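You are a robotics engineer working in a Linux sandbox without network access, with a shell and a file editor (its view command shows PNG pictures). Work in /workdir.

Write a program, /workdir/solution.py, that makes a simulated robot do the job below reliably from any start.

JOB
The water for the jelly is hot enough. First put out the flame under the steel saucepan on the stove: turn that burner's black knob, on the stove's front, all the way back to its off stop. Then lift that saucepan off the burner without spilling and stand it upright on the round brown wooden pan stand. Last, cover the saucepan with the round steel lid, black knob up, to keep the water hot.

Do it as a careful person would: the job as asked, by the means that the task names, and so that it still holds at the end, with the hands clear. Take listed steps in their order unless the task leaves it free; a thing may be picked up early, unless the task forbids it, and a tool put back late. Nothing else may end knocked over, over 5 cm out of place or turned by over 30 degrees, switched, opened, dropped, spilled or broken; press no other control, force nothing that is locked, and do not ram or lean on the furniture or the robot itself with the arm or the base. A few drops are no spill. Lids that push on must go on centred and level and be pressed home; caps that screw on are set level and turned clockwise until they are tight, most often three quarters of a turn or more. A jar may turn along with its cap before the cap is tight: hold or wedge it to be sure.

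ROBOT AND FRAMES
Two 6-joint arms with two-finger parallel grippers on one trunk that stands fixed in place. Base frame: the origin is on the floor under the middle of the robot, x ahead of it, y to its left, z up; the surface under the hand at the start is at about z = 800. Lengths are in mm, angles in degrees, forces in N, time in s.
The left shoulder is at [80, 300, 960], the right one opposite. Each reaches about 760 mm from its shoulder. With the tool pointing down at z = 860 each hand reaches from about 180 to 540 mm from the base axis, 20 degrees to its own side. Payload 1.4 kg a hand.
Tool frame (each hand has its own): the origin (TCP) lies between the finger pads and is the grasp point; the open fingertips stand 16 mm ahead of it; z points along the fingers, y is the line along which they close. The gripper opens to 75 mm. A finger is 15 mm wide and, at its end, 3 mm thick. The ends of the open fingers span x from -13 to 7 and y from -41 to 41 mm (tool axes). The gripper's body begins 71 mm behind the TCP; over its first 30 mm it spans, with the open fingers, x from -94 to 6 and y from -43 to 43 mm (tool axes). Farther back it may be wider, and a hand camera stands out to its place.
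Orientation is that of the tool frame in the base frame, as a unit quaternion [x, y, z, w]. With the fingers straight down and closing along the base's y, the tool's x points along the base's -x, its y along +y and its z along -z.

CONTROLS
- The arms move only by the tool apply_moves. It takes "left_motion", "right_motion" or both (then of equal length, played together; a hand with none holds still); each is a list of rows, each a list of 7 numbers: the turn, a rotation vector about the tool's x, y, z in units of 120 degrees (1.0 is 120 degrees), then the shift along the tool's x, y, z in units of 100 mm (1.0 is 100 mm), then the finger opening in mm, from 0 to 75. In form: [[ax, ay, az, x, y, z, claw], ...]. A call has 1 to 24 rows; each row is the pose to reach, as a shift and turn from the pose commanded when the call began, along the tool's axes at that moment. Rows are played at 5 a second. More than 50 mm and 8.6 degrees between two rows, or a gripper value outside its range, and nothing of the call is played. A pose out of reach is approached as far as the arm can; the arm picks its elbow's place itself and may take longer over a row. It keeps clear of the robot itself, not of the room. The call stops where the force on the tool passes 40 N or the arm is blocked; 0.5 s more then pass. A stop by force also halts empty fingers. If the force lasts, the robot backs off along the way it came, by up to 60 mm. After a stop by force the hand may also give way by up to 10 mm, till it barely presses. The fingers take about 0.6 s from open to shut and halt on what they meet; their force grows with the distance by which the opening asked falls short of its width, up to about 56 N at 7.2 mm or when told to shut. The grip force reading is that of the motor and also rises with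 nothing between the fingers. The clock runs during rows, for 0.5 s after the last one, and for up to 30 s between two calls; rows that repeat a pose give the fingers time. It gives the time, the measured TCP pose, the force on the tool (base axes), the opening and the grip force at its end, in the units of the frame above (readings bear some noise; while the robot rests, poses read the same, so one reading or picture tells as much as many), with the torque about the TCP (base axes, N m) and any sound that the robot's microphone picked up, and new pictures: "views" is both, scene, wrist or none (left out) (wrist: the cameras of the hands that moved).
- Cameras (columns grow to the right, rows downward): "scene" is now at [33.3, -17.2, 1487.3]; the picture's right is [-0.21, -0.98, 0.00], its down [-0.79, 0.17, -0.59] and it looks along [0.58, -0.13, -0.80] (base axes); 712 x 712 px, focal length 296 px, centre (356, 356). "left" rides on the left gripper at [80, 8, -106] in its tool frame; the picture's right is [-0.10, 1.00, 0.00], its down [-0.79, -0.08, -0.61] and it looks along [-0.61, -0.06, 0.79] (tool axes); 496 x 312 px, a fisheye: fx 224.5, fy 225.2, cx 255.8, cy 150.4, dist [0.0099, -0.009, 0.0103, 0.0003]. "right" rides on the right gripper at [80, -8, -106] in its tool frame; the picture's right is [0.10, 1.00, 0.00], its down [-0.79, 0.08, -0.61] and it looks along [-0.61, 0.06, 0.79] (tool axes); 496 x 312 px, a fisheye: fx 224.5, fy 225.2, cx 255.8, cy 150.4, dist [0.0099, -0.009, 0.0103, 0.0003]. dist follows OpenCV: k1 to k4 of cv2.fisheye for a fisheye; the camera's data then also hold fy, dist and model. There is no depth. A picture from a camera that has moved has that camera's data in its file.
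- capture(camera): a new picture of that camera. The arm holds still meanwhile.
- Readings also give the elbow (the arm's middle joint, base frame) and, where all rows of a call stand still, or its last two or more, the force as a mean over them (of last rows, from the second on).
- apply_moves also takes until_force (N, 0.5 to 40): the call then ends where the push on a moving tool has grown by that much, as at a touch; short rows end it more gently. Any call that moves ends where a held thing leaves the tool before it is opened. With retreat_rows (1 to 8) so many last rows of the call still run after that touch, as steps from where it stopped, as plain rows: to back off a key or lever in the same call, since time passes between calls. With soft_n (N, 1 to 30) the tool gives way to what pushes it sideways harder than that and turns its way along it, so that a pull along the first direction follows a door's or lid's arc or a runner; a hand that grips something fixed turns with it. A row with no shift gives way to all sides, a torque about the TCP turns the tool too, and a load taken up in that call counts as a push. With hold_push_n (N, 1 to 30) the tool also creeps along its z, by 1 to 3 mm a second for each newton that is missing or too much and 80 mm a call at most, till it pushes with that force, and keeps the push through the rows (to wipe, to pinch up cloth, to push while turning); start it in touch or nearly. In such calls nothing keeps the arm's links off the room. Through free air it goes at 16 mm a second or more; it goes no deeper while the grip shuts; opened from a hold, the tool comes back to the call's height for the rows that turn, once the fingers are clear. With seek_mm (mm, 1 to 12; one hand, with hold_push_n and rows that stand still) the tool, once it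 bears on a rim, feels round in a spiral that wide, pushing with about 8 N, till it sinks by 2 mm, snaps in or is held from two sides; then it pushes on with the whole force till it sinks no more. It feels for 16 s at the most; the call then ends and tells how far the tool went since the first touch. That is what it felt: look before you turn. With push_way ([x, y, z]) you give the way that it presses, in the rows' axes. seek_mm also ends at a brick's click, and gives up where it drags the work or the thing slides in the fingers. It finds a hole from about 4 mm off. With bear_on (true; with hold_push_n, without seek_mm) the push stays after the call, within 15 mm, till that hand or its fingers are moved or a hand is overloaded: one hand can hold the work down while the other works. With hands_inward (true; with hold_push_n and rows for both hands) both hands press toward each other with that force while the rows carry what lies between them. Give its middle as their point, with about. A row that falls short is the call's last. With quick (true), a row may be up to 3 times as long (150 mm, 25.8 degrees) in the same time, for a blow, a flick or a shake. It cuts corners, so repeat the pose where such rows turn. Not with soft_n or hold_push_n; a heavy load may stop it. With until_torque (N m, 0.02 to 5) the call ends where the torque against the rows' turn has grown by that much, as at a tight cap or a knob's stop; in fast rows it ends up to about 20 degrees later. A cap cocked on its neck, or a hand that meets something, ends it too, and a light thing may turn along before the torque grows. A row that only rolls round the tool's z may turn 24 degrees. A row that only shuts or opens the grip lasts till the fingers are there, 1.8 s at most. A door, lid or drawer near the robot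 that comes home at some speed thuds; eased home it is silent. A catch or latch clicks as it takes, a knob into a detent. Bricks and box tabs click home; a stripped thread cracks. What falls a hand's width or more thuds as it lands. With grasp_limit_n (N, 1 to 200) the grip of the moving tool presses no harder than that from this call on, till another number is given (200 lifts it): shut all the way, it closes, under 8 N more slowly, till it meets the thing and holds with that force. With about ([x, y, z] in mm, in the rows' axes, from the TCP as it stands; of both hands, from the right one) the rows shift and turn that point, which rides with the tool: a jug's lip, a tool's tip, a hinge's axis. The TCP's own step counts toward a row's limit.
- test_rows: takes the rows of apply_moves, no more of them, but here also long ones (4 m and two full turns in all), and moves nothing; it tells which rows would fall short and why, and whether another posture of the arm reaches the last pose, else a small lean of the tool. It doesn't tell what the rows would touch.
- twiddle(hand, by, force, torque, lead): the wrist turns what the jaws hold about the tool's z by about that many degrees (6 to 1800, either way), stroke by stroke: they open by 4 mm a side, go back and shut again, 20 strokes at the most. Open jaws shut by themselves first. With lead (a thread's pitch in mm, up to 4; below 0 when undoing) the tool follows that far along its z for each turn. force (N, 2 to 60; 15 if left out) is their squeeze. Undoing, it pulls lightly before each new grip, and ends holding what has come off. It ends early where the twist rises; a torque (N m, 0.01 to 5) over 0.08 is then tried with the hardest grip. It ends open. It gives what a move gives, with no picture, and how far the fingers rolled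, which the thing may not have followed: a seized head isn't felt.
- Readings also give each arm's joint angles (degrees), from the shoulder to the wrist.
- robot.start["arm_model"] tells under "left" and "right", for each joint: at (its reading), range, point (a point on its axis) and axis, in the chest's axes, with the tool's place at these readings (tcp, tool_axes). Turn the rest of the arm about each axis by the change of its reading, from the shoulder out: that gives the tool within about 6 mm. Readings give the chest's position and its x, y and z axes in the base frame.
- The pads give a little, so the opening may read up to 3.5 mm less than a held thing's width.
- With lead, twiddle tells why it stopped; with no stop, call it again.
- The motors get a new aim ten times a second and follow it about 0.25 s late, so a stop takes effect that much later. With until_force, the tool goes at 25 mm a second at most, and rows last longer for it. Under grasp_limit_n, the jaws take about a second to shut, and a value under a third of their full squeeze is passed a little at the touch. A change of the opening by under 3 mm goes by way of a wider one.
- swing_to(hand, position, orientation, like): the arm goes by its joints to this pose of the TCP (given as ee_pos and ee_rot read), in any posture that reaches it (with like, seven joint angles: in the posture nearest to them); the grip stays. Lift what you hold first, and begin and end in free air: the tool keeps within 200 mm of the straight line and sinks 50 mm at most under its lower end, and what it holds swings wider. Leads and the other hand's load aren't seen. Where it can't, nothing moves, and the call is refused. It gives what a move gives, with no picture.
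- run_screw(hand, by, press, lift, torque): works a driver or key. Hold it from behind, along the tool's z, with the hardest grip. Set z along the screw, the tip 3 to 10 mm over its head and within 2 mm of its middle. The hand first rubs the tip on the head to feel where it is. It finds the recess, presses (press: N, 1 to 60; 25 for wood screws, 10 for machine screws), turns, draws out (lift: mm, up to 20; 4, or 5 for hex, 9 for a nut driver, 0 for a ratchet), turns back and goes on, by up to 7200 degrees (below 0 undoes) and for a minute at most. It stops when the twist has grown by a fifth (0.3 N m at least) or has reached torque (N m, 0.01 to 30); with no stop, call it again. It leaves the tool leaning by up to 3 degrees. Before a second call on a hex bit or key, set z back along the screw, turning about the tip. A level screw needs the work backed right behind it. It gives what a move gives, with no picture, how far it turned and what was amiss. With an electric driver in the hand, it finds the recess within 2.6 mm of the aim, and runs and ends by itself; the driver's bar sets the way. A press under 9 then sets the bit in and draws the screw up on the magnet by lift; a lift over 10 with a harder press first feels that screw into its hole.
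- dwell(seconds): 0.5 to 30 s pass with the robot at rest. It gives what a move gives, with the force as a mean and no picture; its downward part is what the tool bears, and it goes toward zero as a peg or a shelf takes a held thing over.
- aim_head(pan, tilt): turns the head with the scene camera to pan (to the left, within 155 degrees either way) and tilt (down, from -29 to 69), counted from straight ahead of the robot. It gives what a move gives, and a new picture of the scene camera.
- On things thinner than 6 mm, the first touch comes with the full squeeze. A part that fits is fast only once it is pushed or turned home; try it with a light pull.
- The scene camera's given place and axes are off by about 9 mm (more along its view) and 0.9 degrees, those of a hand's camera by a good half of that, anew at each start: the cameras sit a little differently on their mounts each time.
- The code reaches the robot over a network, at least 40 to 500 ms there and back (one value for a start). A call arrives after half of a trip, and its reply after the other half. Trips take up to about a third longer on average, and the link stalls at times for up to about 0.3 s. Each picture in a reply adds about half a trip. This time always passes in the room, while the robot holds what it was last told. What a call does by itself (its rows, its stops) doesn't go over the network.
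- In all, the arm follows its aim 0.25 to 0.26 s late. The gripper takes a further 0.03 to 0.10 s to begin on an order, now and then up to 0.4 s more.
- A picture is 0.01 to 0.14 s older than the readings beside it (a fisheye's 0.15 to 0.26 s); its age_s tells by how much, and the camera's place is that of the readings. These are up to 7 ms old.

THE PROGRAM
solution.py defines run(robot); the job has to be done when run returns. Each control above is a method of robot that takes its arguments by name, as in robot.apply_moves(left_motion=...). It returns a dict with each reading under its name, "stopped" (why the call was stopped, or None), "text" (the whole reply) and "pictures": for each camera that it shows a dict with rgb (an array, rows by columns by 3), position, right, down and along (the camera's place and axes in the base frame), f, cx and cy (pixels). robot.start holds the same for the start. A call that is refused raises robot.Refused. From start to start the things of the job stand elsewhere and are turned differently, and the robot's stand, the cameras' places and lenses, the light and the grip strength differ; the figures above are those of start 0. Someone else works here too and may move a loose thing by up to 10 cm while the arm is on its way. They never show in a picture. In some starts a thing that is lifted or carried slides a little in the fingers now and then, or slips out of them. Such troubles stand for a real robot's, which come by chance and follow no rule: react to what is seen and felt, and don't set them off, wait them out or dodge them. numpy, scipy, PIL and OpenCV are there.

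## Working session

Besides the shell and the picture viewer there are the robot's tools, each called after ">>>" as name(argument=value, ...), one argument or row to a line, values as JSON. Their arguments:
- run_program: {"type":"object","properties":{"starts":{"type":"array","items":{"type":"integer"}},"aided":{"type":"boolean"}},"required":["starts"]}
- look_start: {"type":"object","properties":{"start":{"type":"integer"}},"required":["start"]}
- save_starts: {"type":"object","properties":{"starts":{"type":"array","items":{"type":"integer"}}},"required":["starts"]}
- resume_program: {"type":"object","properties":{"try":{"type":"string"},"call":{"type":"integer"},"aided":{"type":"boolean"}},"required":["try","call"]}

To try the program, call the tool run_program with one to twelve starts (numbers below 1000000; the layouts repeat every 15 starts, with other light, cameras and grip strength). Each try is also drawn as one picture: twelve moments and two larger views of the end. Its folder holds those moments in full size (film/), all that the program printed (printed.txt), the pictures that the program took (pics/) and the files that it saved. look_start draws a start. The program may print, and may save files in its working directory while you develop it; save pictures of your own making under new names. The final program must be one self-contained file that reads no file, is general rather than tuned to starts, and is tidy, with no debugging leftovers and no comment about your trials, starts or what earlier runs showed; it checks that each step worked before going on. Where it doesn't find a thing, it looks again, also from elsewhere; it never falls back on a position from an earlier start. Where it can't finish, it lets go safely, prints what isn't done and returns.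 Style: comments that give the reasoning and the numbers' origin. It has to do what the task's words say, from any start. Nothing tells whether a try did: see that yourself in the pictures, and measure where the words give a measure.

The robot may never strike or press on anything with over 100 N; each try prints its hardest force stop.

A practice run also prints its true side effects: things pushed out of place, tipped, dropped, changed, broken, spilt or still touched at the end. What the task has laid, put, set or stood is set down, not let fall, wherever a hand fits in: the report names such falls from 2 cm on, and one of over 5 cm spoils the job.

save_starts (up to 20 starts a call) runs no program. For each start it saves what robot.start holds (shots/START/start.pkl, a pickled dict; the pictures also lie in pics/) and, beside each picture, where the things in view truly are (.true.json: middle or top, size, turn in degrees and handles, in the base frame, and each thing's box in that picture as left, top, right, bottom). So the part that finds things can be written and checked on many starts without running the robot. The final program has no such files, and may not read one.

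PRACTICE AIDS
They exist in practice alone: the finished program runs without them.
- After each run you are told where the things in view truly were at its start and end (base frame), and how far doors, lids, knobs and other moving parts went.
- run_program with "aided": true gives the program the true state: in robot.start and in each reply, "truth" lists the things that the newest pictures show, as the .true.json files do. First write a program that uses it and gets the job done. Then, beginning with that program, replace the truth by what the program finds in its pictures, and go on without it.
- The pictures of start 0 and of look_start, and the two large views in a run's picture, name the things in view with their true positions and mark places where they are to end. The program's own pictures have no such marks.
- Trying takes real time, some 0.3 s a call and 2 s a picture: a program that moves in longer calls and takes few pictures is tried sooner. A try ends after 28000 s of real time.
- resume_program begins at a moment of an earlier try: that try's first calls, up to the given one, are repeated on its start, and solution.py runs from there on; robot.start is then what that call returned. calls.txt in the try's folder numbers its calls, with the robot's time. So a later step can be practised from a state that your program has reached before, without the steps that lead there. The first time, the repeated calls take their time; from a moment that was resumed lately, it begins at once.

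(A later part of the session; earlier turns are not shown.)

>>> run_program(
  starts=[110,111,112,113,114],
)

```text
start 110: the program ran to its end; ended at 257 s after 187 calls; force stops 0; side effects: none; picture: runs/025_start110/film.png
truly, at the start (base frame, mm): left burner knob middle [529.0, 53.0, 856.0], turned to 90.0 degrees (shut 0.0, open 140.0); steel saucepan middle [647.0, 56.0, 970.0], turned 175.0 degrees; wooden pan stand middle [424.0, 79.0, 807.0], turned -102.0 degrees; saucepan lid middle [346.0, -119.0, 816.0], turned 100.0 degrees; blue measuring spoon middle [394.0, -315.0, 808.0], turned 7.0 degrees; right burner knob middle [529.0, -302.0, 856.0], turned to 0.0 degrees (shut 0.0, open 140.0); round cake mould middle [595.0, 365.0, 829.0], turned -90.0 degrees; drip tray middle [707.0, -301.0, 884.0], turned -90.0 degrees; burner head middle [707.0, -301.0, 884.0], turned -90.0 degrees; pan support middle [707.0, -301.0, 901.0], turned -90.0 degrees; spoilt banana slice middle [584.0, 540.0, 809.0], turned 96.0 degrees; banana slice middle [546.0, 568.0, 818.0], turned -41.0 degrees; banana slice middle [546.0, 569.0, 809.0], turned -35.0 degrees; mango cube middle [604.0, 563.0, 825.0], turned -153.0 degrees; mango cube middle [604.0, 561.0, 812.0], turned -151.0 degrees; mango cube middle [632.0, 541.0, 827.0], turned -113.0 degrees
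truly, at the end (base frame, mm): left burner knob middle [529.0, 53.0, 856.0], turned to 0.0 degrees (shut 0.0, open 140.0); steel saucepan middle [399.0, 16.0, 871.0], turned -108.0 degrees; wooden pan stand middle [424.0, 79.0, 806.0], turned -102.0 degrees; saucepan lid middle [422.0, 81.0, 907.0], turned 101.0 degrees; tea towel middle [398.0, -638.0, 803.0], its own corners [[231.0, -524.0, 801.0], [233.0, -529.0, 803.0], [240.0, -528.0, 804.0], [244.0, -528.0, 806.0]], 26% lying open; blue measuring spoon middle [394.0, -315.0, 808.0], turned 7.0 degrees; banana slice middle [546.0, 568.0, 818.0], turned -41.0 degrees; banana slice middle [542.0, 613.0, 818.0], turned -84.0 degrees; banana slice middle [543.0, 611.0, 809.0], turned -76.0 degrees; banana slice middle [552.0, 647.0, 818.0], turned 30.0 degrees; right burner knob middle [529.0, -302.0, 856.0], turned to 0.0 degrees (shut 0.0, open 140.0); banana slice middle [577.0, 593.0, 816.0], turned -34.0 degrees; spoilt banana slice middle [584.0, 540.0, 809.0], turned 96.0 degrees; mango cube middle [604.0, 563.0, 825.0], turned -153.0 degrees; mango cube middle [604.0, 561.0, 812.0], turned -151.0 degrees; mango cube middle [608.0, 590.0, 826.0], turned 87.0 degrees
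truly, parts that move: left burner knob turns from 0 (shut) to 140 (open) degrees: 90 at the start, -0 to 90.2 on the way, 0 at the end; right burner knob turns from 0 (shut) to 140 (open) degrees: 0 at the start, 0 to 0 on the way, 0 at the end; right crockery cupboard door turns from 0 (shut) to 108 (open) degrees: 0 at the start, 0 to 0 on the way, 0 at the end
Mishap: the left hand does not see the lid
Mishap: the left arm stopped in row 9 (left hand): the held thing left the tool; the commanded pose is now the measured one
Done: the flame is out, and the pan stands covered on its stand.

start 111: the program ran to its end; ended at 220 s after 142 calls; force stops 0; side effects: none; picture: runs/025_start111/film.png
truly, at the start (base frame, mm): left burner knob middle [579.0, -197.0, 856.0], turned to 90.0 degrees (shut 0.0, open 140.0); steel saucepan middle [697.0, -194.0, 970.0], turned 175.0 degrees; wooden pan stand middle [368.0, 200.0, 807.0], turned -138.0 degrees; saucepan lid middle [427.0, -129.0, 816.0], turned 63.0 degrees; blue measuring spoon middle [444.0, -291.0, 808.0], turned 7.0 degrees; banana slice middle [596.0, 318.0, 818.0], turned -41.0 degrees; banana slice middle [596.0, 319.0, 809.0], turned -35.0 degrees; banana slice middle [592.0, 363.0, 818.0], turned -84.0 degrees; banana slice middle [593.0, 361.0, 809.0], turned -76.0 degrees; banana slice middle [602.0, 397.0, 818.0], turned 30.0 degrees; banana slice middle [602.0, 397.0, 809.0], turned 21.0 degrees; banana slice middle [627.0, 343.0, 816.0], turned -34.0 degrees; banana slice middle [623.0, 345.0, 808.0], turned -27.0 degrees; spoilt banana slice middle [634.0, 290.0, 809.0], turned 96.0 degrees; mango cube middle [654.0, 313.0, 825.0], turned -153.0 degrees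; mango cube middle [654.0, 311.0, 812.0], turned -151.0 degrees
truly, at the end (base frame, mm): left burner knob middle [579.0, -197.0, 856.0], turned to 0.0 degrees (shut 0.0, open 140.0); steel saucepan middle [359.0, 134.0, 871.0], turned -94.0 degrees; wooden pan stand middle [368.0, 200.0, 806.0], turned -138.0 degrees; saucepan lid middle [365.0, 206.0, 907.0], turned 96.0 degrees; blue measuring spoon middle [444.0, -291.0, 808.0], turned 7.0 degrees; right burner knob middle [579.0, -552.0, 856.0], turned to 0.0 degrees (shut 0.0, open 140.0); black grape middle [587.0, 570.0, 812.0], turned -111.0 degrees; green grape middle [582.0, 593.0, 812.0], turned -24.0 degrees; green grape middle [599.0, 548.0, 812.0], turned 82.0 degrees; banana slice middle [602.0, 397.0, 818.0], turned 30.0 degrees; black grape middle [616.0, 532.0, 812.0], turned 69.0 degrees; banana slice middle [592.0, 363.0, 818.0], turned -84.0 degrees; orange segment middle [615.0, 563.0, 812.0], turned 141.0 degrees; orange segment middle [604.0, 612.0, 811.0], turned 95.0 degrees; banana slice middle [596.0, 318.0, 818.0], turned -41.0 degrees; green grape middle [639.0, 578.0, 812.0], turned -51.0 degrees
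truly, parts that move: left burner knob turns from 0 (shut) to 140 (open) degrees: 90 at the start, -0 to 90 on the way, 0 at the end; right burner knob turns from 0 (shut) to 140 (open) degrees: 0 at the start, 0 to 0 on the way, 0 at the end; right crockery cupboard door turns from 0 (shut) to 108 (open) degrees: 0 at the start, 0 to 0 on the way, 0 at the end
Mishap: the left hand does not see the lid
Done: the flame is out, and the pan stands covered on its stand.

start 112: the program ran to its end; ended at 248 s after 145 calls; force stops 0; side effects: none; picture: runs/025_start112/film.png
truly, at the start (base frame, mm): left burner knob middle [579.0, 3.0, 856.0], turned to 90.0 degrees (shut 0.0, open 140.0); steel saucepan middle [697.0, 6.0, 970.0], turned 175.0 degrees; wooden pan stand middle [409.0, 231.0, 807.0], turned 106.0 degrees; saucepan lid middle [422.0, -4.0, 816.0], turned 133.0 degrees; blue measuring spoon middle [444.0, -154.0, 808.0], turned 7.0 degrees; right burner knob middle [579.0, -352.0, 856.0], turned to 0.0 degrees (shut 0.0, open 140.0); round cake mould middle [645.0, 315.0, 829.0], turned -90.0 degrees; banana slice middle [596.0, 518.0, 818.0], turned -41.0 degrees; banana slice middle [596.0, 519.0, 809.0], turned -35.0 degrees; banana slice middle [592.0, 563.0, 818.0], turned -84.0 degrees; banana slice middle [593.0, 561.0, 809.0], turned -76.0 degrees; banana slice middle [627.0, 543.0, 816.0], turned -34.0 degrees; banana slice middle [623.0, 545.0, 808.0], turned -27.0 degrees; mango cube middle [658.0, 540.0, 826.0], turned 87.0 degrees; mango cube middle [659.0, 540.0, 811.0], turned 85.0 degrees; drip tray middle [757.0, -351.0, 884.0], turned -90.0 degrees
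truly, at the end (base frame, mm): left burner knob middle [579.0, 3.0, 856.0], turned to 0.0 degrees (shut 0.0, open 140.0); steel saucepan middle [403.0, 159.0, 871.0], turned -92.0 degrees; wooden pan stand middle [409.0, 231.0, 806.0], turned 107.0 degrees; saucepan lid middle [407.0, 226.0, 907.0], turned 159.0 degrees; tea towel middle [448.0, -688.0, 803.0], its own corners [[281.0, -574.0, 801.0], [283.0, -579.0, 803.0], [290.0, -578.0, 804.0], [294.0, -578.0, 806.0]], 26% lying open; right burner knob middle [579.0, -352.0, 856.0], turned to 0.0 degrees (shut 0.0, open 140.0); banana slice middle [596.0, 518.0, 818.0], turned -41.0 degrees; banana slice middle [592.0, 563.0, 818.0], turned -84.0 degrees; banana slice middle [596.0, 519.0, 809.0], turned -35.0 degrees; banana slice middle [593.0, 561.0, 809.0], turned -76.0 degrees; banana slice middle [602.0, 597.0, 818.0], turned 30.0 degrees; banana slice middle [602.0, 597.0, 809.0], turned 21.0 degrees; banana slice middle [627.0, 543.0, 816.0], turned -34.0 degrees; spoilt banana slice middle [634.0, 490.0, 809.0], turned 96.0 degrees; mango cube middle [654.0, 513.0, 825.0], turned -153.0 degrees; kiwi slice middle [643.0, 592.0, 813.0], turned 170.0 degrees
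truly, parts that move: left burner knob turns from 0 (shut) to 140 (open) degrees: 90 at the start, -0 to 90.1 on the way, 0 at the end; right burner knob turns from 0 (shut) to 140 (open) degrees: 0 at the start, 0 to 0 on the way, 0 at the end; right crockery cupboard door turns from 0 (shut) to 108 (open) degrees: 0 at the start, 0 to 0 on the way, 0 at the end
Done: the flame is out, and the pan stands covered on its stand.

start 113: the program ran to its end; ended at 146 s after 109 calls; force stops 0; side effects: none; picture: runs/025_start113/film.png
truly, at the start (base frame, mm): left burner knob middle [579.0, 3.0, 856.0], turned to 90.0 degrees (shut 0.0, open 140.0); steel saucepan middle [697.0, 6.0, 970.0], turned 175.0 degrees; wooden pan stand middle [360.0, 78.0, 807.0], turned 131.0 degrees; saucepan lid middle [426.0, -167.0, 816.0], turned -86.0 degrees; blue measuring spoon middle [444.0, -330.0, 808.0], turned 7.0 degrees; right burner knob middle [579.0, -352.0, 856.0], turned to 0.0 degrees (shut 0.0, open 140.0); round cake mould middle [645.0, 315.0, 829.0], turned -90.0 degrees; banana slice middle [596.0, 518.0, 818.0], turned -41.0 degrees; banana slice middle [596.0, 519.0, 809.0], turned -35.0 degrees; banana slice middle [592.0, 563.0, 818.0], turned -84.0 degrees; banana slice middle [593.0, 561.0, 809.0], turned -76.0 degrees; banana slice middle [627.0, 543.0, 816.0], turned -34.0 degrees; banana slice middle [623.0, 545.0, 808.0], turned -27.0 degrees; mango cube middle [658.0, 540.0, 826.0], turned 87.0 degrees; drip tray middle [757.0, -351.0, 884.0], turned -90.0 degrees; burner head middle [757.0, -351.0, 884.0], turned -90.0 degrees
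truly, at the end (base frame, mm): left burner knob middle [579.0, 3.0, 856.0], turned to 0.0 degrees (shut 0.0, open 140.0); steel saucepan middle [339.0, 12.0, 871.0], turned -105.0 degrees; wooden pan stand middle [360.0, 78.0, 806.0], turned 131.0 degrees; saucepan lid middle [356.0, 77.0, 907.0], turned -54.0 degrees; blue measuring spoon middle [444.0, -330.0, 808.0], turned 7.0 degrees; tea towel middle [448.0, -688.0, 803.0], its own corners [[281.0, -574.0, 801.0], [283.0, -579.0, 803.0], [290.0, -578.0, 804.0], [294.0, -578.0, 806.0]], 26% lying open; banana slice middle [596.0, 518.0, 818.0], turned -41.0 degrees; banana slice middle [592.0, 563.0, 818.0], turned -84.0 degrees; right burner knob middle [579.0, -352.0, 856.0], turned to 0.0 degrees (shut 0.0, open 140.0); banana slice middle [596.0, 519.0, 809.0], turned -35.0 degrees; banana slice middle [593.0, 561.0, 809.0], turned -76.0 degrees; banana slice middle [602.0, 597.0, 818.0], turned 30.0 degrees; banana slice middle [627.0, 543.0, 816.0], turned -34.0 degrees; spoilt banana slice middle [634.0, 490.0, 809.0], turned 96.0 degrees; mango cube middle [654.0, 513.0, 825.0], turned -153.0 degrees; kiwi slice middle [643.0, 592.0, 813.0], turned 170.0 degrees
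truly, parts that move: left burner knob turns from 0 (shut) to 140 (open) degrees: 90 at the start, -0 to 90.1 on the way, 0 at the end; right burner knob turns from 0 (shut) to 140 (open) degrees: 0 at the start, 0 to 0 on the way, 0 at the end
Done: the flame is out, and the pan stands covered on its stand.

start 114: the program ran to its end; ended at 343 s after 201 calls; force stops 0; side effects: none; picture: runs/025_start114/film.png
truly, at the start (base frame, mm): left burner knob middle [579.0, 3.0, 856.0], turned to 90.0 degrees (shut 0.0, open 140.0); steel saucepan middle [697.0, 6.0, 970.0], turned 175.0 degrees; wooden pan stand middle [456.0, 198.0, 807.0], turned -5.0 degrees; saucepan lid middle [405.0, 12.0, 816.0], turned 168.0 degrees; blue measuring spoon middle [401.0, -232.0, 808.0], turned 7.0 degrees; right burner knob middle [579.0, -352.0, 856.0], turned to 0.0 degrees (shut 0.0, open 140.0); round cake mould middle [645.0, 315.0, 829.0], turned -90.0 degrees; banana slice middle [596.0, 518.0, 818.0], turned -41.0 degrees; banana slice middle [596.0, 519.0, 809.0], turned -35.0 degrees; banana slice middle [592.0, 563.0, 818.0], turned -84.0 degrees; banana slice middle [593.0, 561.0, 809.0], turned -76.0 degrees; banana slice middle [627.0, 543.0, 816.0], turned -34.0 degrees; banana slice middle [623.0, 545.0, 808.0], turned -27.0 degrees; drip tray middle [757.0, -351.0, 884.0], turned -90.0 degrees; burner head middle [757.0, -351.0, 884.0], turned -90.0 degrees; pan support middle [757.0, -351.0, 901.0], turned -90.0 degrees
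truly, at the end (base frame, mm): left burner knob middle [579.0, 3.0, 856.0], turned to 0.0 degrees (shut 0.0, open 140.0); steel saucepan middle [438.0, 125.0, 871.0], turned -94.0 degrees; wooden pan stand middle [456.0, 198.0, 806.0], turned -5.0 degrees; saucepan lid middle [442.0, 193.0, 907.0], turned -150.0 degrees; tea towel middle [448.0, -688.0, 803.0], its own corners [[281.0, -574.0, 801.0], [283.0, -579.0, 803.0], [290.0, -578.0, 804.0], [294.0, -578.0, 806.0]], 26% lying open; blue measuring spoon middle [401.0, -232.0, 808.0], turned 7.0 degrees; right burner knob middle [579.0, -352.0, 856.0], turned to 0.0 degrees (shut 0.0, open 140.0); banana slice middle [596.0, 518.0, 818.0], turned -41.0 degrees; banana slice middle [592.0, 563.0, 818.0], turned -84.0 degrees; banana slice middle [596.0, 519.0, 809.0], turned -35.0 degrees; banana slice middle [593.0, 561.0, 809.0], turned -76.0 degrees; banana slice middle [602.0, 597.0, 818.0], turned 30.0 degrees; banana slice middle [627.0, 543.0, 816.0], turned -34.0 degrees; spoilt banana slice middle [634.0, 490.0, 809.0], turned 96.0 degrees; mango cube middle [654.0, 513.0, 825.0], turned -153.0 degrees; kiwi slice middle [643.0, 592.0, 813.0], turned 170.0 degrees
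truly, parts that move: left burner knob turns from 0 (shut) to 140 (open) degrees: 90 at the start, -0 to 90.1 on the way, 0 at the end; right burner knob turns from 0 (shut) to 140 (open) degrees: 0 at the start, 0 to 0 on the way, 0 at the end; right crockery cupboard door turns from 0 (shut) to 108 (open) degrees: 0 at the start, 0 to 0 on the way, 0 at the end
Mishap: the left hand does not see the lid
Mishap: the left arm stopped in row 1 (left hand): the held thing left the tool; the commanded pose is now the measured one
Mishap: the left arm stopped in row 10 (left hand): the held thing left the tool; the commanded pose is now the measured one
Mishap: the left arm stopped in row 9 (left hand): the held thing left the tool; the commanded pose is now the measured one
Done: the flame is out, and the pan stands covered on its stand.
```

View /workdir/runs/025_start114/film.png

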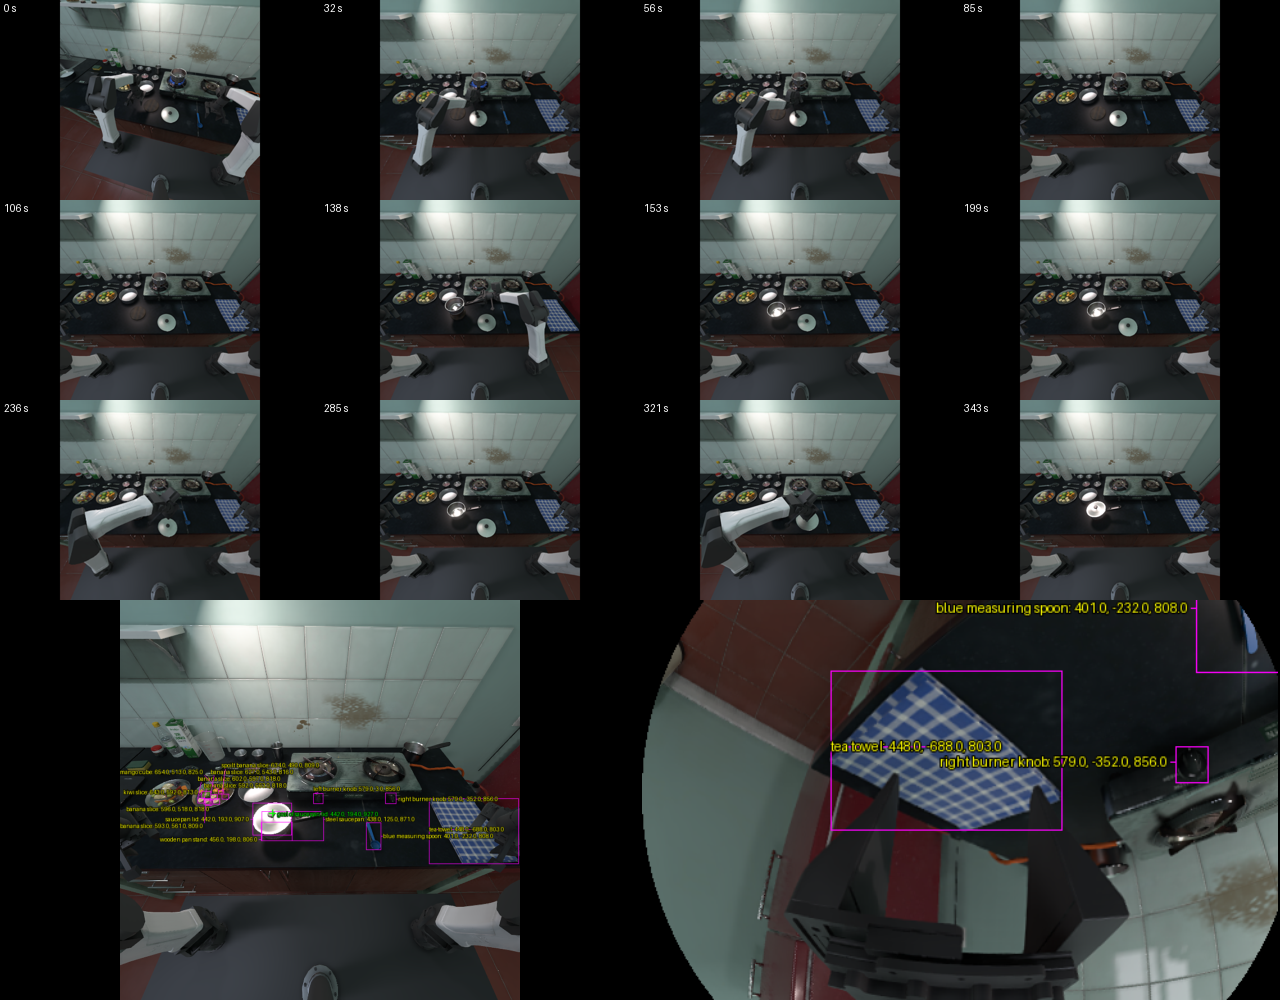

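```bash
cd /workdir/runs; cat 025_start114/calls.txt | cut -c1-170 | sed -n 55,210p; ls 025_start114/pics | grep png | tr '\n' ' '
```

```text
55 98.2 s apply_moves
56 100.4 s apply_moves
57 102.2 s apply_moves
58 103.6 s apply_moves
59 105.7 s swing_to
60 106.2 s capture
61 107.0 s capture
62 110.6 s swing_to
63 111.9 s apply_moves
64 113.8 s apply_moves
65 115.0 s apply_moves
66 116.1 s apply_moves
67 118.1 s apply_moves
68 119.2 s apply_moves
69 121.0 s apply_moves
70 122.2 s apply_moves
71 123.3 s apply_moves
72 124.8 s apply_moves
73 126.8 s apply_moves
74 132.8 s apply_moves
75 133.3 s capture
76 137.4 s apply_moves
77 137.9 s capture
78 143.2 s apply_moves
79 143.7 s capture
80 146.0 s apply_moves
81 148.0 s apply_moves
82 149.8 s apply_moves
83 151.6 s swing_to
84 152.1 s capture
85 152.9 s capture
86 153.9 s capture
87 156.9 s swing_to
88 158.4 s apply_moves
89 160.3 s apply_moves
90 161.5 s apply_moves
91 162.7 s apply_moves
92 164.3 s apply_moves
93 165.5 s apply_moves
94 167.7 s apply_moves
95 169.2 s swing_to
96 171.0 s apply_moves
97 172.2 s apply_moves
98 174.0 s apply_moves
99 175.2 s apply_moves
100 176.9 s apply_moves
101 178.4 s apply_moves
102 179.5 s apply_moves
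103 180.7 s apply_moves
104 182.3 s apply_moves
105 183.6 s apply_moves
106 184.8 s apply_moves
107 187.9 s apply_moves
108 191.2 s apply_moves
109 192.4 s apply_moves
110 194.6 s apply_moves
111 196.4 s apply_moves
112 198.7 s swing_to
113 199.2 s capture
114 200.1 s capture
115 203.1 s swing_to
116 204.3 s apply_moves
117 206.2 s apply_moves
118 207.4 s apply_moves
119 208.5 s apply_moves
120 210.1 s apply_moves
121 211.2 s apply_moves
122 213.1 s apply_moves
123 214.7 s swing_to
124 216.6 s apply_moves
125 217.7 s apply_moves
126 219.7 s apply_moves
127 220.8 s apply_moves
128 222.5 s apply_moves
129 223.7 s apply_moves
130 224.9 s apply_moves
131 226.4 s apply_moves
132 227.6 s apply_moves
133 228.8 s apply_moves
134 231.9 s apply_moves
135 235.8 s apply_moves
136 237.8 s apply_moves
137 239.5 s apply_moves
138 241.8 s swing_to
139 242.3 s capture
140 243.2 s capture
141 246.3 s swing_to
142 247.7 s apply_moves
143 249.7 s apply_moves
144 250.8 s apply_moves
145 251.9 s apply_moves
146 253.6 s apply_moves
147 254.8 s apply_moves
148 256.8 s apply_moves
149 258.4 s swing_to
150 260.1 s apply_moves
151 261.3 s apply_moves
152 263.2 s apply_moves
153 264.3 s apply_moves
154 265.5 s apply_moves
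155 267.2 s apply_moves
156 268.4 s apply_moves
157 269.6 s apply_moves
158 271.1 s apply_moves
159 272.3 s apply_moves
160 275.4 s apply_moves
161 278.1 s apply_moves
162 280.1 s apply_moves
163 281.9 s apply_moves
164 284.1 s swing_to
165 284.6 s capture
166 285.4 s capture
167 288.5 s swing_to
168 289.7 s apply_moves
169 291.7 s apply_moves
170 292.9 s apply_moves
171 294.0 s apply_moves
172 295.6 s apply_moves
173 296.8 s apply_moves
174 298.8 s apply_moves
175 300.3 s swing_to
176 302.0 s apply_moves
177 303.2 s apply_moves
178 305.1 s apply_moves
179 306.3 s apply_moves
180 308.0 s apply_moves
181 309.3 s apply_moves
182 310.5 s apply_moves
183 312.1 s apply_moves
184 313.2 s apply_moves
185 316.3 s apply_moves
186 319.3 s apply_moves
187 320.4 s apply_moves
188 321.5 s capture
189 325.6 s apply_moves
190 326.8 s apply_moves
191 328.9 s apply_moves
192 330.1 s apply_moves
193 331.2 s apply_moves
194 333.3 s apply_moves
195 334.4 s apply_moves
196 336.1 s apply_moves
197 337.4 s apply_moves
198 339.3 s apply_moves
199 340.6 s apply_moves
200 342.5 s swing_to
201 342.9 s capture
000_left.png 000_right.png 000_scene.png 003_left.png 008_right.png 011_scene.png 016_left.png 019_left.png 023_left.png 027_left.png 035_left.png 038_left.png 043_left.png 046_left.png 055_left.png 060_scene.png 061_scene.png 065_left.png 067_left.png 070_left.png 076_scene.png 077_scene.png 079_right.png 083_right.png 085_right.png 089_right.png 094_scene.png 096_scene.png 098_scene.png 104_scene.png 105_scene.png 106_scene.png 108_left.png 111_left.png 114_left.png 118_left.png 121_left.png 125_left.png 129_left.png 132_left.png 137_scene.png 138_scene.png 140_left.png 143_left.png 145_left.png 150_left.png 152_left.png 156_left.png 159_left.png 166_scene.png 167_scene.png 169_left.png 172_left.png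 174_left.png 179_left.png 182_left.png 185_left.png 188_left.png 194_scene.png 195_scene.png 197_left.png 200_left.png 202_left.png 207_left.png 209_left.png 212_left.png 214_left.png 218_left.png 219_scene.png 221_left.png 224_left.png 228_left.png 233_scene.png 
```

```bash
cd /workdir; sed -n 60,420p solution.py
```

```text
    axis = np.cross(start, normal)
    return turn(axis / (np.linalg.norm(axis) + 1e-12) * angle_between(start, normal))


def angle_between(a, b):
    return float(np.degrees(np.arctan2(np.linalg.norm(np.cross(a, b)), a @ b)))


def bearing(v):
    return np.degrees(np.arctan2(v[1], v[0]))


def apart(a, b):
    """Distance seen from above."""
    return float(np.hypot(a[0] - b[0], a[1] - b[1]))


def at_height(point, z):
    return np.array([point[0], point[1], z], float)


def ease(count, ramp):
    """`count` fractions up to 1 at an even pace, gathering and losing speed over `ramp` steps."""
    step = np.arange(count) + 0.5
    pace = np.minimum(1, np.minimum(step, count - step) / ramp)
    return np.cumsum(pace) / pace.sum()


# ---------------------------------------------------------------- the robot

HEAD_POSES = (0, 50), (20, 56), (-20, 56), (0, 40)  # pan and tilt; the first shows the whole counter
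# Balls that take in the hand (x, y, z and radius in the tool frame): fingers, body, wrist and camera.
HAND = np.array([[-10, 0, -25, 40], [-20, 0, -86, 50], [-62, 0, -86, 50], [-30, 0, -150, 50], [-90, 0, -166, 45],
                 [-44, 0, -240, 50], [40, 0, -106, 20], [80, 0, -106, 28]])
# The robot's shoulders and the edge of their base, as far out as test_rows keeps the hand's camera from them.
BODY = np.array([[60, y, 945, 69] for y in (-300, 300)] + [[145, y, 835, 15] for y in range(-450, 451, 20)])


def clearance(hand, balls):
    """The least gap between the hand at a pose and any of these balls."""
    own = hand[0] + HAND[:, :3] @ hand[1].T
    return (np.linalg.norm(own[:, None] - balls[:, :3], axis=2) - HAND[:, 3:] - balls[:, 3]).min()


class Rig:
    """The robot with its latest readings."""

    def __init__(self, robot):
        self.robot = robot
        self.readings = dict(robot.start)
        self.left, self.right = Arm(self, "left"), Arm(self, "right")
        self.arms = self.left, self.right
        self.head = None

    def call(self, control, **arguments):
        reply = getattr(self.robot, control)(**arguments)
        self.readings.update(reply)
        return reply

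    def look(self):
        return View(self.call("capture", camera="scene")["pictures"]["scene"])

    def survey(self, **finders):
        """Find these things in one picture of the head's camera, from other angles if need be."""
        for head in (self.head or HEAD_POSES[0], *HEAD_POSES):
            if head == self.head:
                view = self.look()
            else:
                view = View(self.call("aim_head", pan=head[0], tilt=head[1])["pictures"]["scene"])
                self.head = head
            found = {name: find(view) for name, find in finders.items()}
            missing = [name for name in found if found[name] is None]
            if not missing:
                return view, *found.values()
        raise Failed(f"the {missing[0]} is not to be seen")


class Arm:
    """One arm. A pose is a pair: the TCP's place and the matrix of the tool's axes."""

    JOINTS = [0, 1, 3, 4, 5, 6]  # the third of the seven listed joints is fixed

    def __init__(self, rig, side):
        self.rig, self.side, self.sign = rig, side, 1 if side == "left" else -1
        model = rig.readings["arm_model"][side]
        chest, axes = np.array(rig.readings["chest position"]), np.array(rig.readings["chest axes"])
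        self.home = np.array(model["at"])[self.JOINTS]
        self.low, self.high = np.array(model["range"])[self.JOINTS].T
        self.points = chest + np.array(model["point"])[self.JOINTS] @ axes
        self.axes = unit(np.array(model["axis"])[self.JOINTS] @ axes)
        self.home_pose = (chest + model["tcp"] @ axes,
                          Rotation.from_matrix((model["tool_axes"] @ axes).T).as_matrix())
        self.aim = self.pose  # the commanded pose, from which rows are counted
        self.opening = 75
        self.trail = []  # the commanded poses of each call since the fingers last moved
        self.parked = False
        self.eye_error = np.zeros(3)  # of the hand camera's given place, in tool axes

    @property
    def pose(self):
        readings = self.rig.readings
        return (np.array(readings[self.side + "_ee_pos"]),
                Rotation.from_quat(readings[self.side + "_ee_rot"]).as_matrix())

    @property
    def joints(self):
        return np.array(self.rig.readings[self.side + "_joint angles"])[self.JOINTS]

    @property
    def gap(self):
        return self.rig.readings[self.side + "_finger_gap"]

    def forward(self, joints):
        """The pose at these joint angles, and a point on and the direction of each joint's axis."""
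        shift, rotation, points, axes = np.zeros(3), np.eye(3), [], []
        for point, axis, angle in zip(self.points, self.axes, joints - self.home):
            points.append(rotation @ point + shift)
            axes.append(rotation @ axis)
            rotation = rotation @ turn(axis * angle)
            shift = points[-1] - rotation @ point
        place, tool = self.home_pose
        return (rotation @ place + shift, rotation @ tool), np.array(points), np.array(axes)

    def solve(self, pose, joints=None):
        """Joint angles for a pose by damped least squares, or None if it is out of reach."""
        joints = self.home if joints is None else joints
        for _ in range(40):
            (place, tool), points, axes = self.forward(joints)
            # A radian counts like 200 mm, about the length of the hand.
            error = np.r_[pose[0] - place, 200 * np.radians(turn_vector(pose[1] @ tool.T))]
            if np.linalg.norm(error) < 0.2:
                return joints
            jacobian = np.c_[np.cross(axes, place - points), 200 * axes]
            step = np.degrees(np.linalg.solve(jacobian @ jacobian.T + 100 * np.eye(6), jacobian @ error))
            joints = np.clip(joints + step * min(1, 25 / abs(step).max()), self.low, self.high)
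        return None

    def room(self, *poses):
        """The degrees that the tightest joint has left at these poses; below 0 if one is out of reach."""
        least, joints = np.inf, None
        for pose in poses:
            joints = self.solve(pose, joints)
            if joints is None:
                return -1.0
            least = min(least, (joints - self.low).min(), (self.high - joints).min())
        return least

    def play(self, aims, step=25, **options):
        """Command these poses in turn, in rows of at most `step` mm. A stop raises Failed."""
        self.parked = False
        poses = [self.aim]
        for place, tool in aims:
            start, start_tool = poses[-1]
            spin = turn_vector(tool @ start_tool.T)
            # The robot allows 50 mm and 8.6 degrees a row.
            count = int(max(np.linalg.norm(place - start) / step, np.linalg.norm(spin) / min(8.5, step / 4))) + 1
            poses += [(start + (place - start) * k / count, turn(spin * k / count) @ start_tool)
                      for k in range(1, count + 1)]
        for first in range(0, len(poses) - 1, 24):
            origin, axes = self.aim
            batch = poses[first:first + 25]
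            rows = [np.r_[turn_vector(axes.T @ tool) / 120, (place - origin) @ axes / 100, self.opening].tolist()
                    for place, tool in batch[1:]]
            reply = self.rig.call("apply_moves", **{self.side + "_motion": rows}, **options)
            # A stop ends the call early, and so does a row that the arm cannot reach.
            end = re.search(r"(?:stopped in|as far as the arm can:) row (\d+)", reply["text"])
            self.trail.append(batch[:int(end[1]) + 1] if end else batch)
            self.arrive(reply, self.trail[-1][-1])
            if end and np.linalg.norm(self.pose[0] - batch[-1][0]) > 25:
                raise OutOfReach(f"the {self.side} arm cannot reach its goal")
        return reply

    def arrive(self, reply, aim):
        self.aim = self.pose if reply["stopped"] else aim
        if reply["stopped"]:
            raise Failed(f"the {self.side} arm {reply['stopped']}")

    def move(self, *poses, within=np.inf, step=25):
        """Go straight through these poses, allowing for how the soft joints trail their command now.

        Friction changes that lag on the way, so what is left beyond `within` mm is worked off.
        """
        for _ in range(3):
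            place, tool = self.pose
            self.play([(self.aim[0] + p - place, r @ tool.T @ self.aim[1]) for p, r in poses], step)
            poses = poses[-1:]
            if np.linalg.norm(self.pose[0] - poses[0][0]) < within:
                break

    def swing(self, pose):
        """A long way through free air: up, across by the joints, and down to the pose."""
        (place, tool), height = self.pose, max(pose[0][2], SWING_HEIGHT)
        if place[2] < SWING_HEIGHT - 15:
            with suppress(OutOfReach):
                self.move((at_height(place, SWING_HEIGHT), tool))
        above = at_height(pose[0], height), pose[1]
        self.parked = False
        self.arrive(self.rig.call("swing_to", hand=self.side, position=above[0].tolist(),
                                  orientation=Rotation.from_matrix(above[1]).as_quat().tolist()), above)
        if height > pose[0][2]:
            self.play([pose])

    def grip(self, opening, force=200):
        self.opening, self.trail = opening, []
        self.play([self.aim] * 3, grasp_limit_n=force)
        return self.gap

    def back_off(self, distance):
        """Draw the fingers back the way they point."""
        place, tool = self.pose
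        self.move((place - distance * tool[:, 2], tool))

    def park(self):
        """Out to its own side, where it hides nothing from the head."""
        self.swing((np.array([270, 510 * self.sign, SWING_HEIGHT]), pointing(65, 45 * self.sign)))
        self.parked = True

    def put_back(self):
        """Return what the fingers hold, call by call along the way it came."""
        if self.opening == 0 and self.gap > 8:
            for batch in self.trail[::-1]:
                self.play(batch[-2::-1] or batch, step=49.9)

    def withdraw(self):
        """Leave off after a mishap. Each part is tried, even if the one before it is stopped."""
        for part in self.put_back, lambda: self.grip(70), lambda: self.back_off(90), self.park:
            try:
                part()
            except (Failed, self.rig.robot.Refused) as trouble:
                print("While withdrawing,", trouble)

    def look(self):
        """A picture from the hand. It comes with a still row, as the arm settles on after a move."""
        reply = self.play([self.aim], views="wrist")
        return View(reply["pictures"][self.side], self.pose[1] @ self.eye_error)


# ---------------------------------------------------------------- finding outlines in pictures
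#
# A thing is found by laying its outline into a picture and moving it until it lies on edges.
# An outline is a list of parts (kind, points, tangents) in the thing's own frame, running
# anticlockwise as the camera sees it. The kind tells how the inside differs from the outside.
# A model is a function that gives the outline as seen from an eye, also in the thing's frame.

# The step from outside to inside that makes a plain edge: grey levels, for "brown" per cent of warmth.
PLAIN_STEP = {"bright": 15, "line": 15, "dark": -6, "black": -15, "brown": 5}
# How many pixels a fit reaches for an edge, round by round. A long pull may catch a neighbour's stronger edge.
SHORT_PULL, LONG_PULL = (4, 2.5, 1.5, 1.5), (12, 8, 5, 3, 2, 1.5)


def arc(radius, z=0.0, first=0.0, last=360.0, count=48):
    """A level circle, or its part from one bearing to another."""
    angle = np.radians(np.linspace(first, last, count, endpoint=False))[:, None]
    outward = np.cos(angle) * X + np.sin(angle) * Y
    return radius * outward + z * Z, np.cross(Z, outward) * np.sign(last - first)


def lines(ends, count=12):
    first, last = np.moveaxis(np.asarray(ends, float), 1, 0)[:, :, None]
    points = first + (last - first) * np.linspace(0, 1, count)[:, None]
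    return points.reshape(-1, 3), np.repeat(unit(last - first)[:, 0], count, axis=0)


def silhouette(corners, eye, count=48):
    """The outline of a convex body."""
    rays = corners - eye
    ahead = unit(rays.mean(axis=0))
    right = unit(np.cross(ahead, Z))
    flat = rays @ np.c_[right, np.cross(ahead, right)] / (rays @ ahead)[:, None]
    ring = cv2.convexHull(flat.astype(np.float32), clockwise=True, returnPoints=False)[:, 0]
    ring = np.r_[ring, ring[0]]
    way = np.r_[0, np.cumsum(np.linalg.norm(np.diff(flat[ring], axis=0), axis=1))]
    side, share = np.divmod(np.interp((np.arange(count) + 0.5) / count * way[-1], way, range(len(ring))), 1)
    first, last = corners[ring[side.astype(int)]], corners[ring[side.astype(int) + 1]]
    return first + (last - first) * share[:, None], unit(last - first)


def grid(*spans):
    """Changes of a pose, given as (reach to either side, step) for shifts along and turns about x, y and z."""
    ticks = [step * np.arange(-(reach // step), reach // step + 1) for reach, step in spans]
    return np.stack(np.meshgrid(*ticks, *[[0.0]] * (6 - len(spans))), axis=-1).reshape(-1, 6)


def changed(pose, change):
    """A pose shifted and turned in its own axes; also for many changes at once."""
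    return (pose[0] + change[..., :3] @ pose[1].T,
            pose[1] @ Rotation.from_rotvec(change[..., 3:], degrees=True).as_matrix())


class View:
    """A picture with its camera."""

    def __init__(self, picture, eye_error=0.0):
        self.camera = picture
        self.eye = np.array(picture["position"]) - eye_error
        self.axes = np.array([picture["right"], picture["down"], picture["along"]])
        self.rgb = cv2.GaussianBlur(picture["rgb"].astype(np.float32), (0, 0), 0.7)
        self.grey = self.rgb.mean(axis=2)
        # Red against blue, in per cent of the brightness, so that shade and glare change it little.
        red, _, blue = cv2.split(cv2.GaussianBlur(self.rgb, (0, 0), 0.8))
        self.warmth = 100 * (red - blue) / (red + blue + 20)

    def project(self, points):
        camera = self.camera
        x, y, z = np.moveaxis((points - self.eye) @ self.axes.T, -1, 0)
        if camera.get("model") == "fisheye":
            off_axis = np.hypot(x, y) + 1e-9
            angle = np.arctan2(off_axis, z)
            scale = angle * np.polyval([*camera["dist"][::-1], 1], angle ** 2) / off_axis
        else:
            scale = 1 / z
        return np.stack([camera["cx"] + camera["f"] * x * scale,
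                         camera["cy"] + camera.get("fy", camera["f"]) * y * scale], axis=-1)

    def slid(self, point, height):
        """A point moved along its line of sight to this height."""
        return self.eye + (point - self.eye) * (height - self.eye[2]) / (point[2] - self.eye[2])

    def read(self, image, pixels):
        """An image's values between its pixels; NaN outside it."""
        return map_coordinates(image, [pixels[..., 1], pixels[..., 0]], order=1, cval=np.nan)

    def at(self, image, points):
        return self.read(image, self.project(points))

    def rings(self, image, centre, *radii):
        """An image's values on level circles, as far as they are in view."""
        values = self.at(image, np.concatenate([centre + arc(radius)[0] for radius in radii]))
        return np.nan_to_num(values, nan=np.nanmedian(values) if np.isfinite(values).any() else 1.0)

    def trace(self, points, tangents, pose):
        """Where a part of an outline lies in the picture, and its outward normals there."""
        place, axes = pose[0][..., None, :], np.swapaxes(pose[1], -1, -2)
        pixels = self.project(place + points @ axes)
        along = unit(self.project(place + (points + tangents) @ axes) - pixels)
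        return pixels, np.stack([-along[..., 1], along[..., 0]], axis=-1)

    def contrast(self, kind, pixels, normals):
        """How much an edge of this kind shows at these places; 1 is a plain one."""
        image = self.warmth if kind == "brown" else self.grey
        inner, outer = self.read(image, pixels - 1.5 * normals), self.read(image, pixels + 1.5 * normals)
        if kind == "line":  # brighter than both sides, and more than a mere step between them
            inner, outer = self.read(image, pixels), (inner + outer) / 2 + abs(inner - outer) / 4
        return np.nan_to_num((inner - outer) / PLAIN_STEP[kind])

    def outline(self, model, pose):
        return model((self.eye - pose[0]) @ pose[1])

    def search(self, model, pose, changes, tries=3, distance=20):
        """The few changed poses, some way apart, at which most of the outline lies on edges."""
        outline, scores = self.outline(model, pose), []
        for part in np.array_split(changes, len(changes) // 2000 + 1):
            poses = changed(pose, part)
            scores.append(sum(np.tanh(self.contrast(kind, *self.trace(points, tangents, poses))).sum(axis=1)
                              for kind, points, tangents in outline))
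        scores = np.concatenate(scores)
        for _ in range(tries):
            best = changes[np.argmax(scores)]
            yield changed(pose, best)
            scores[np.linalg.norm(changes - best, axis=1) < distance] = -np.inf
```

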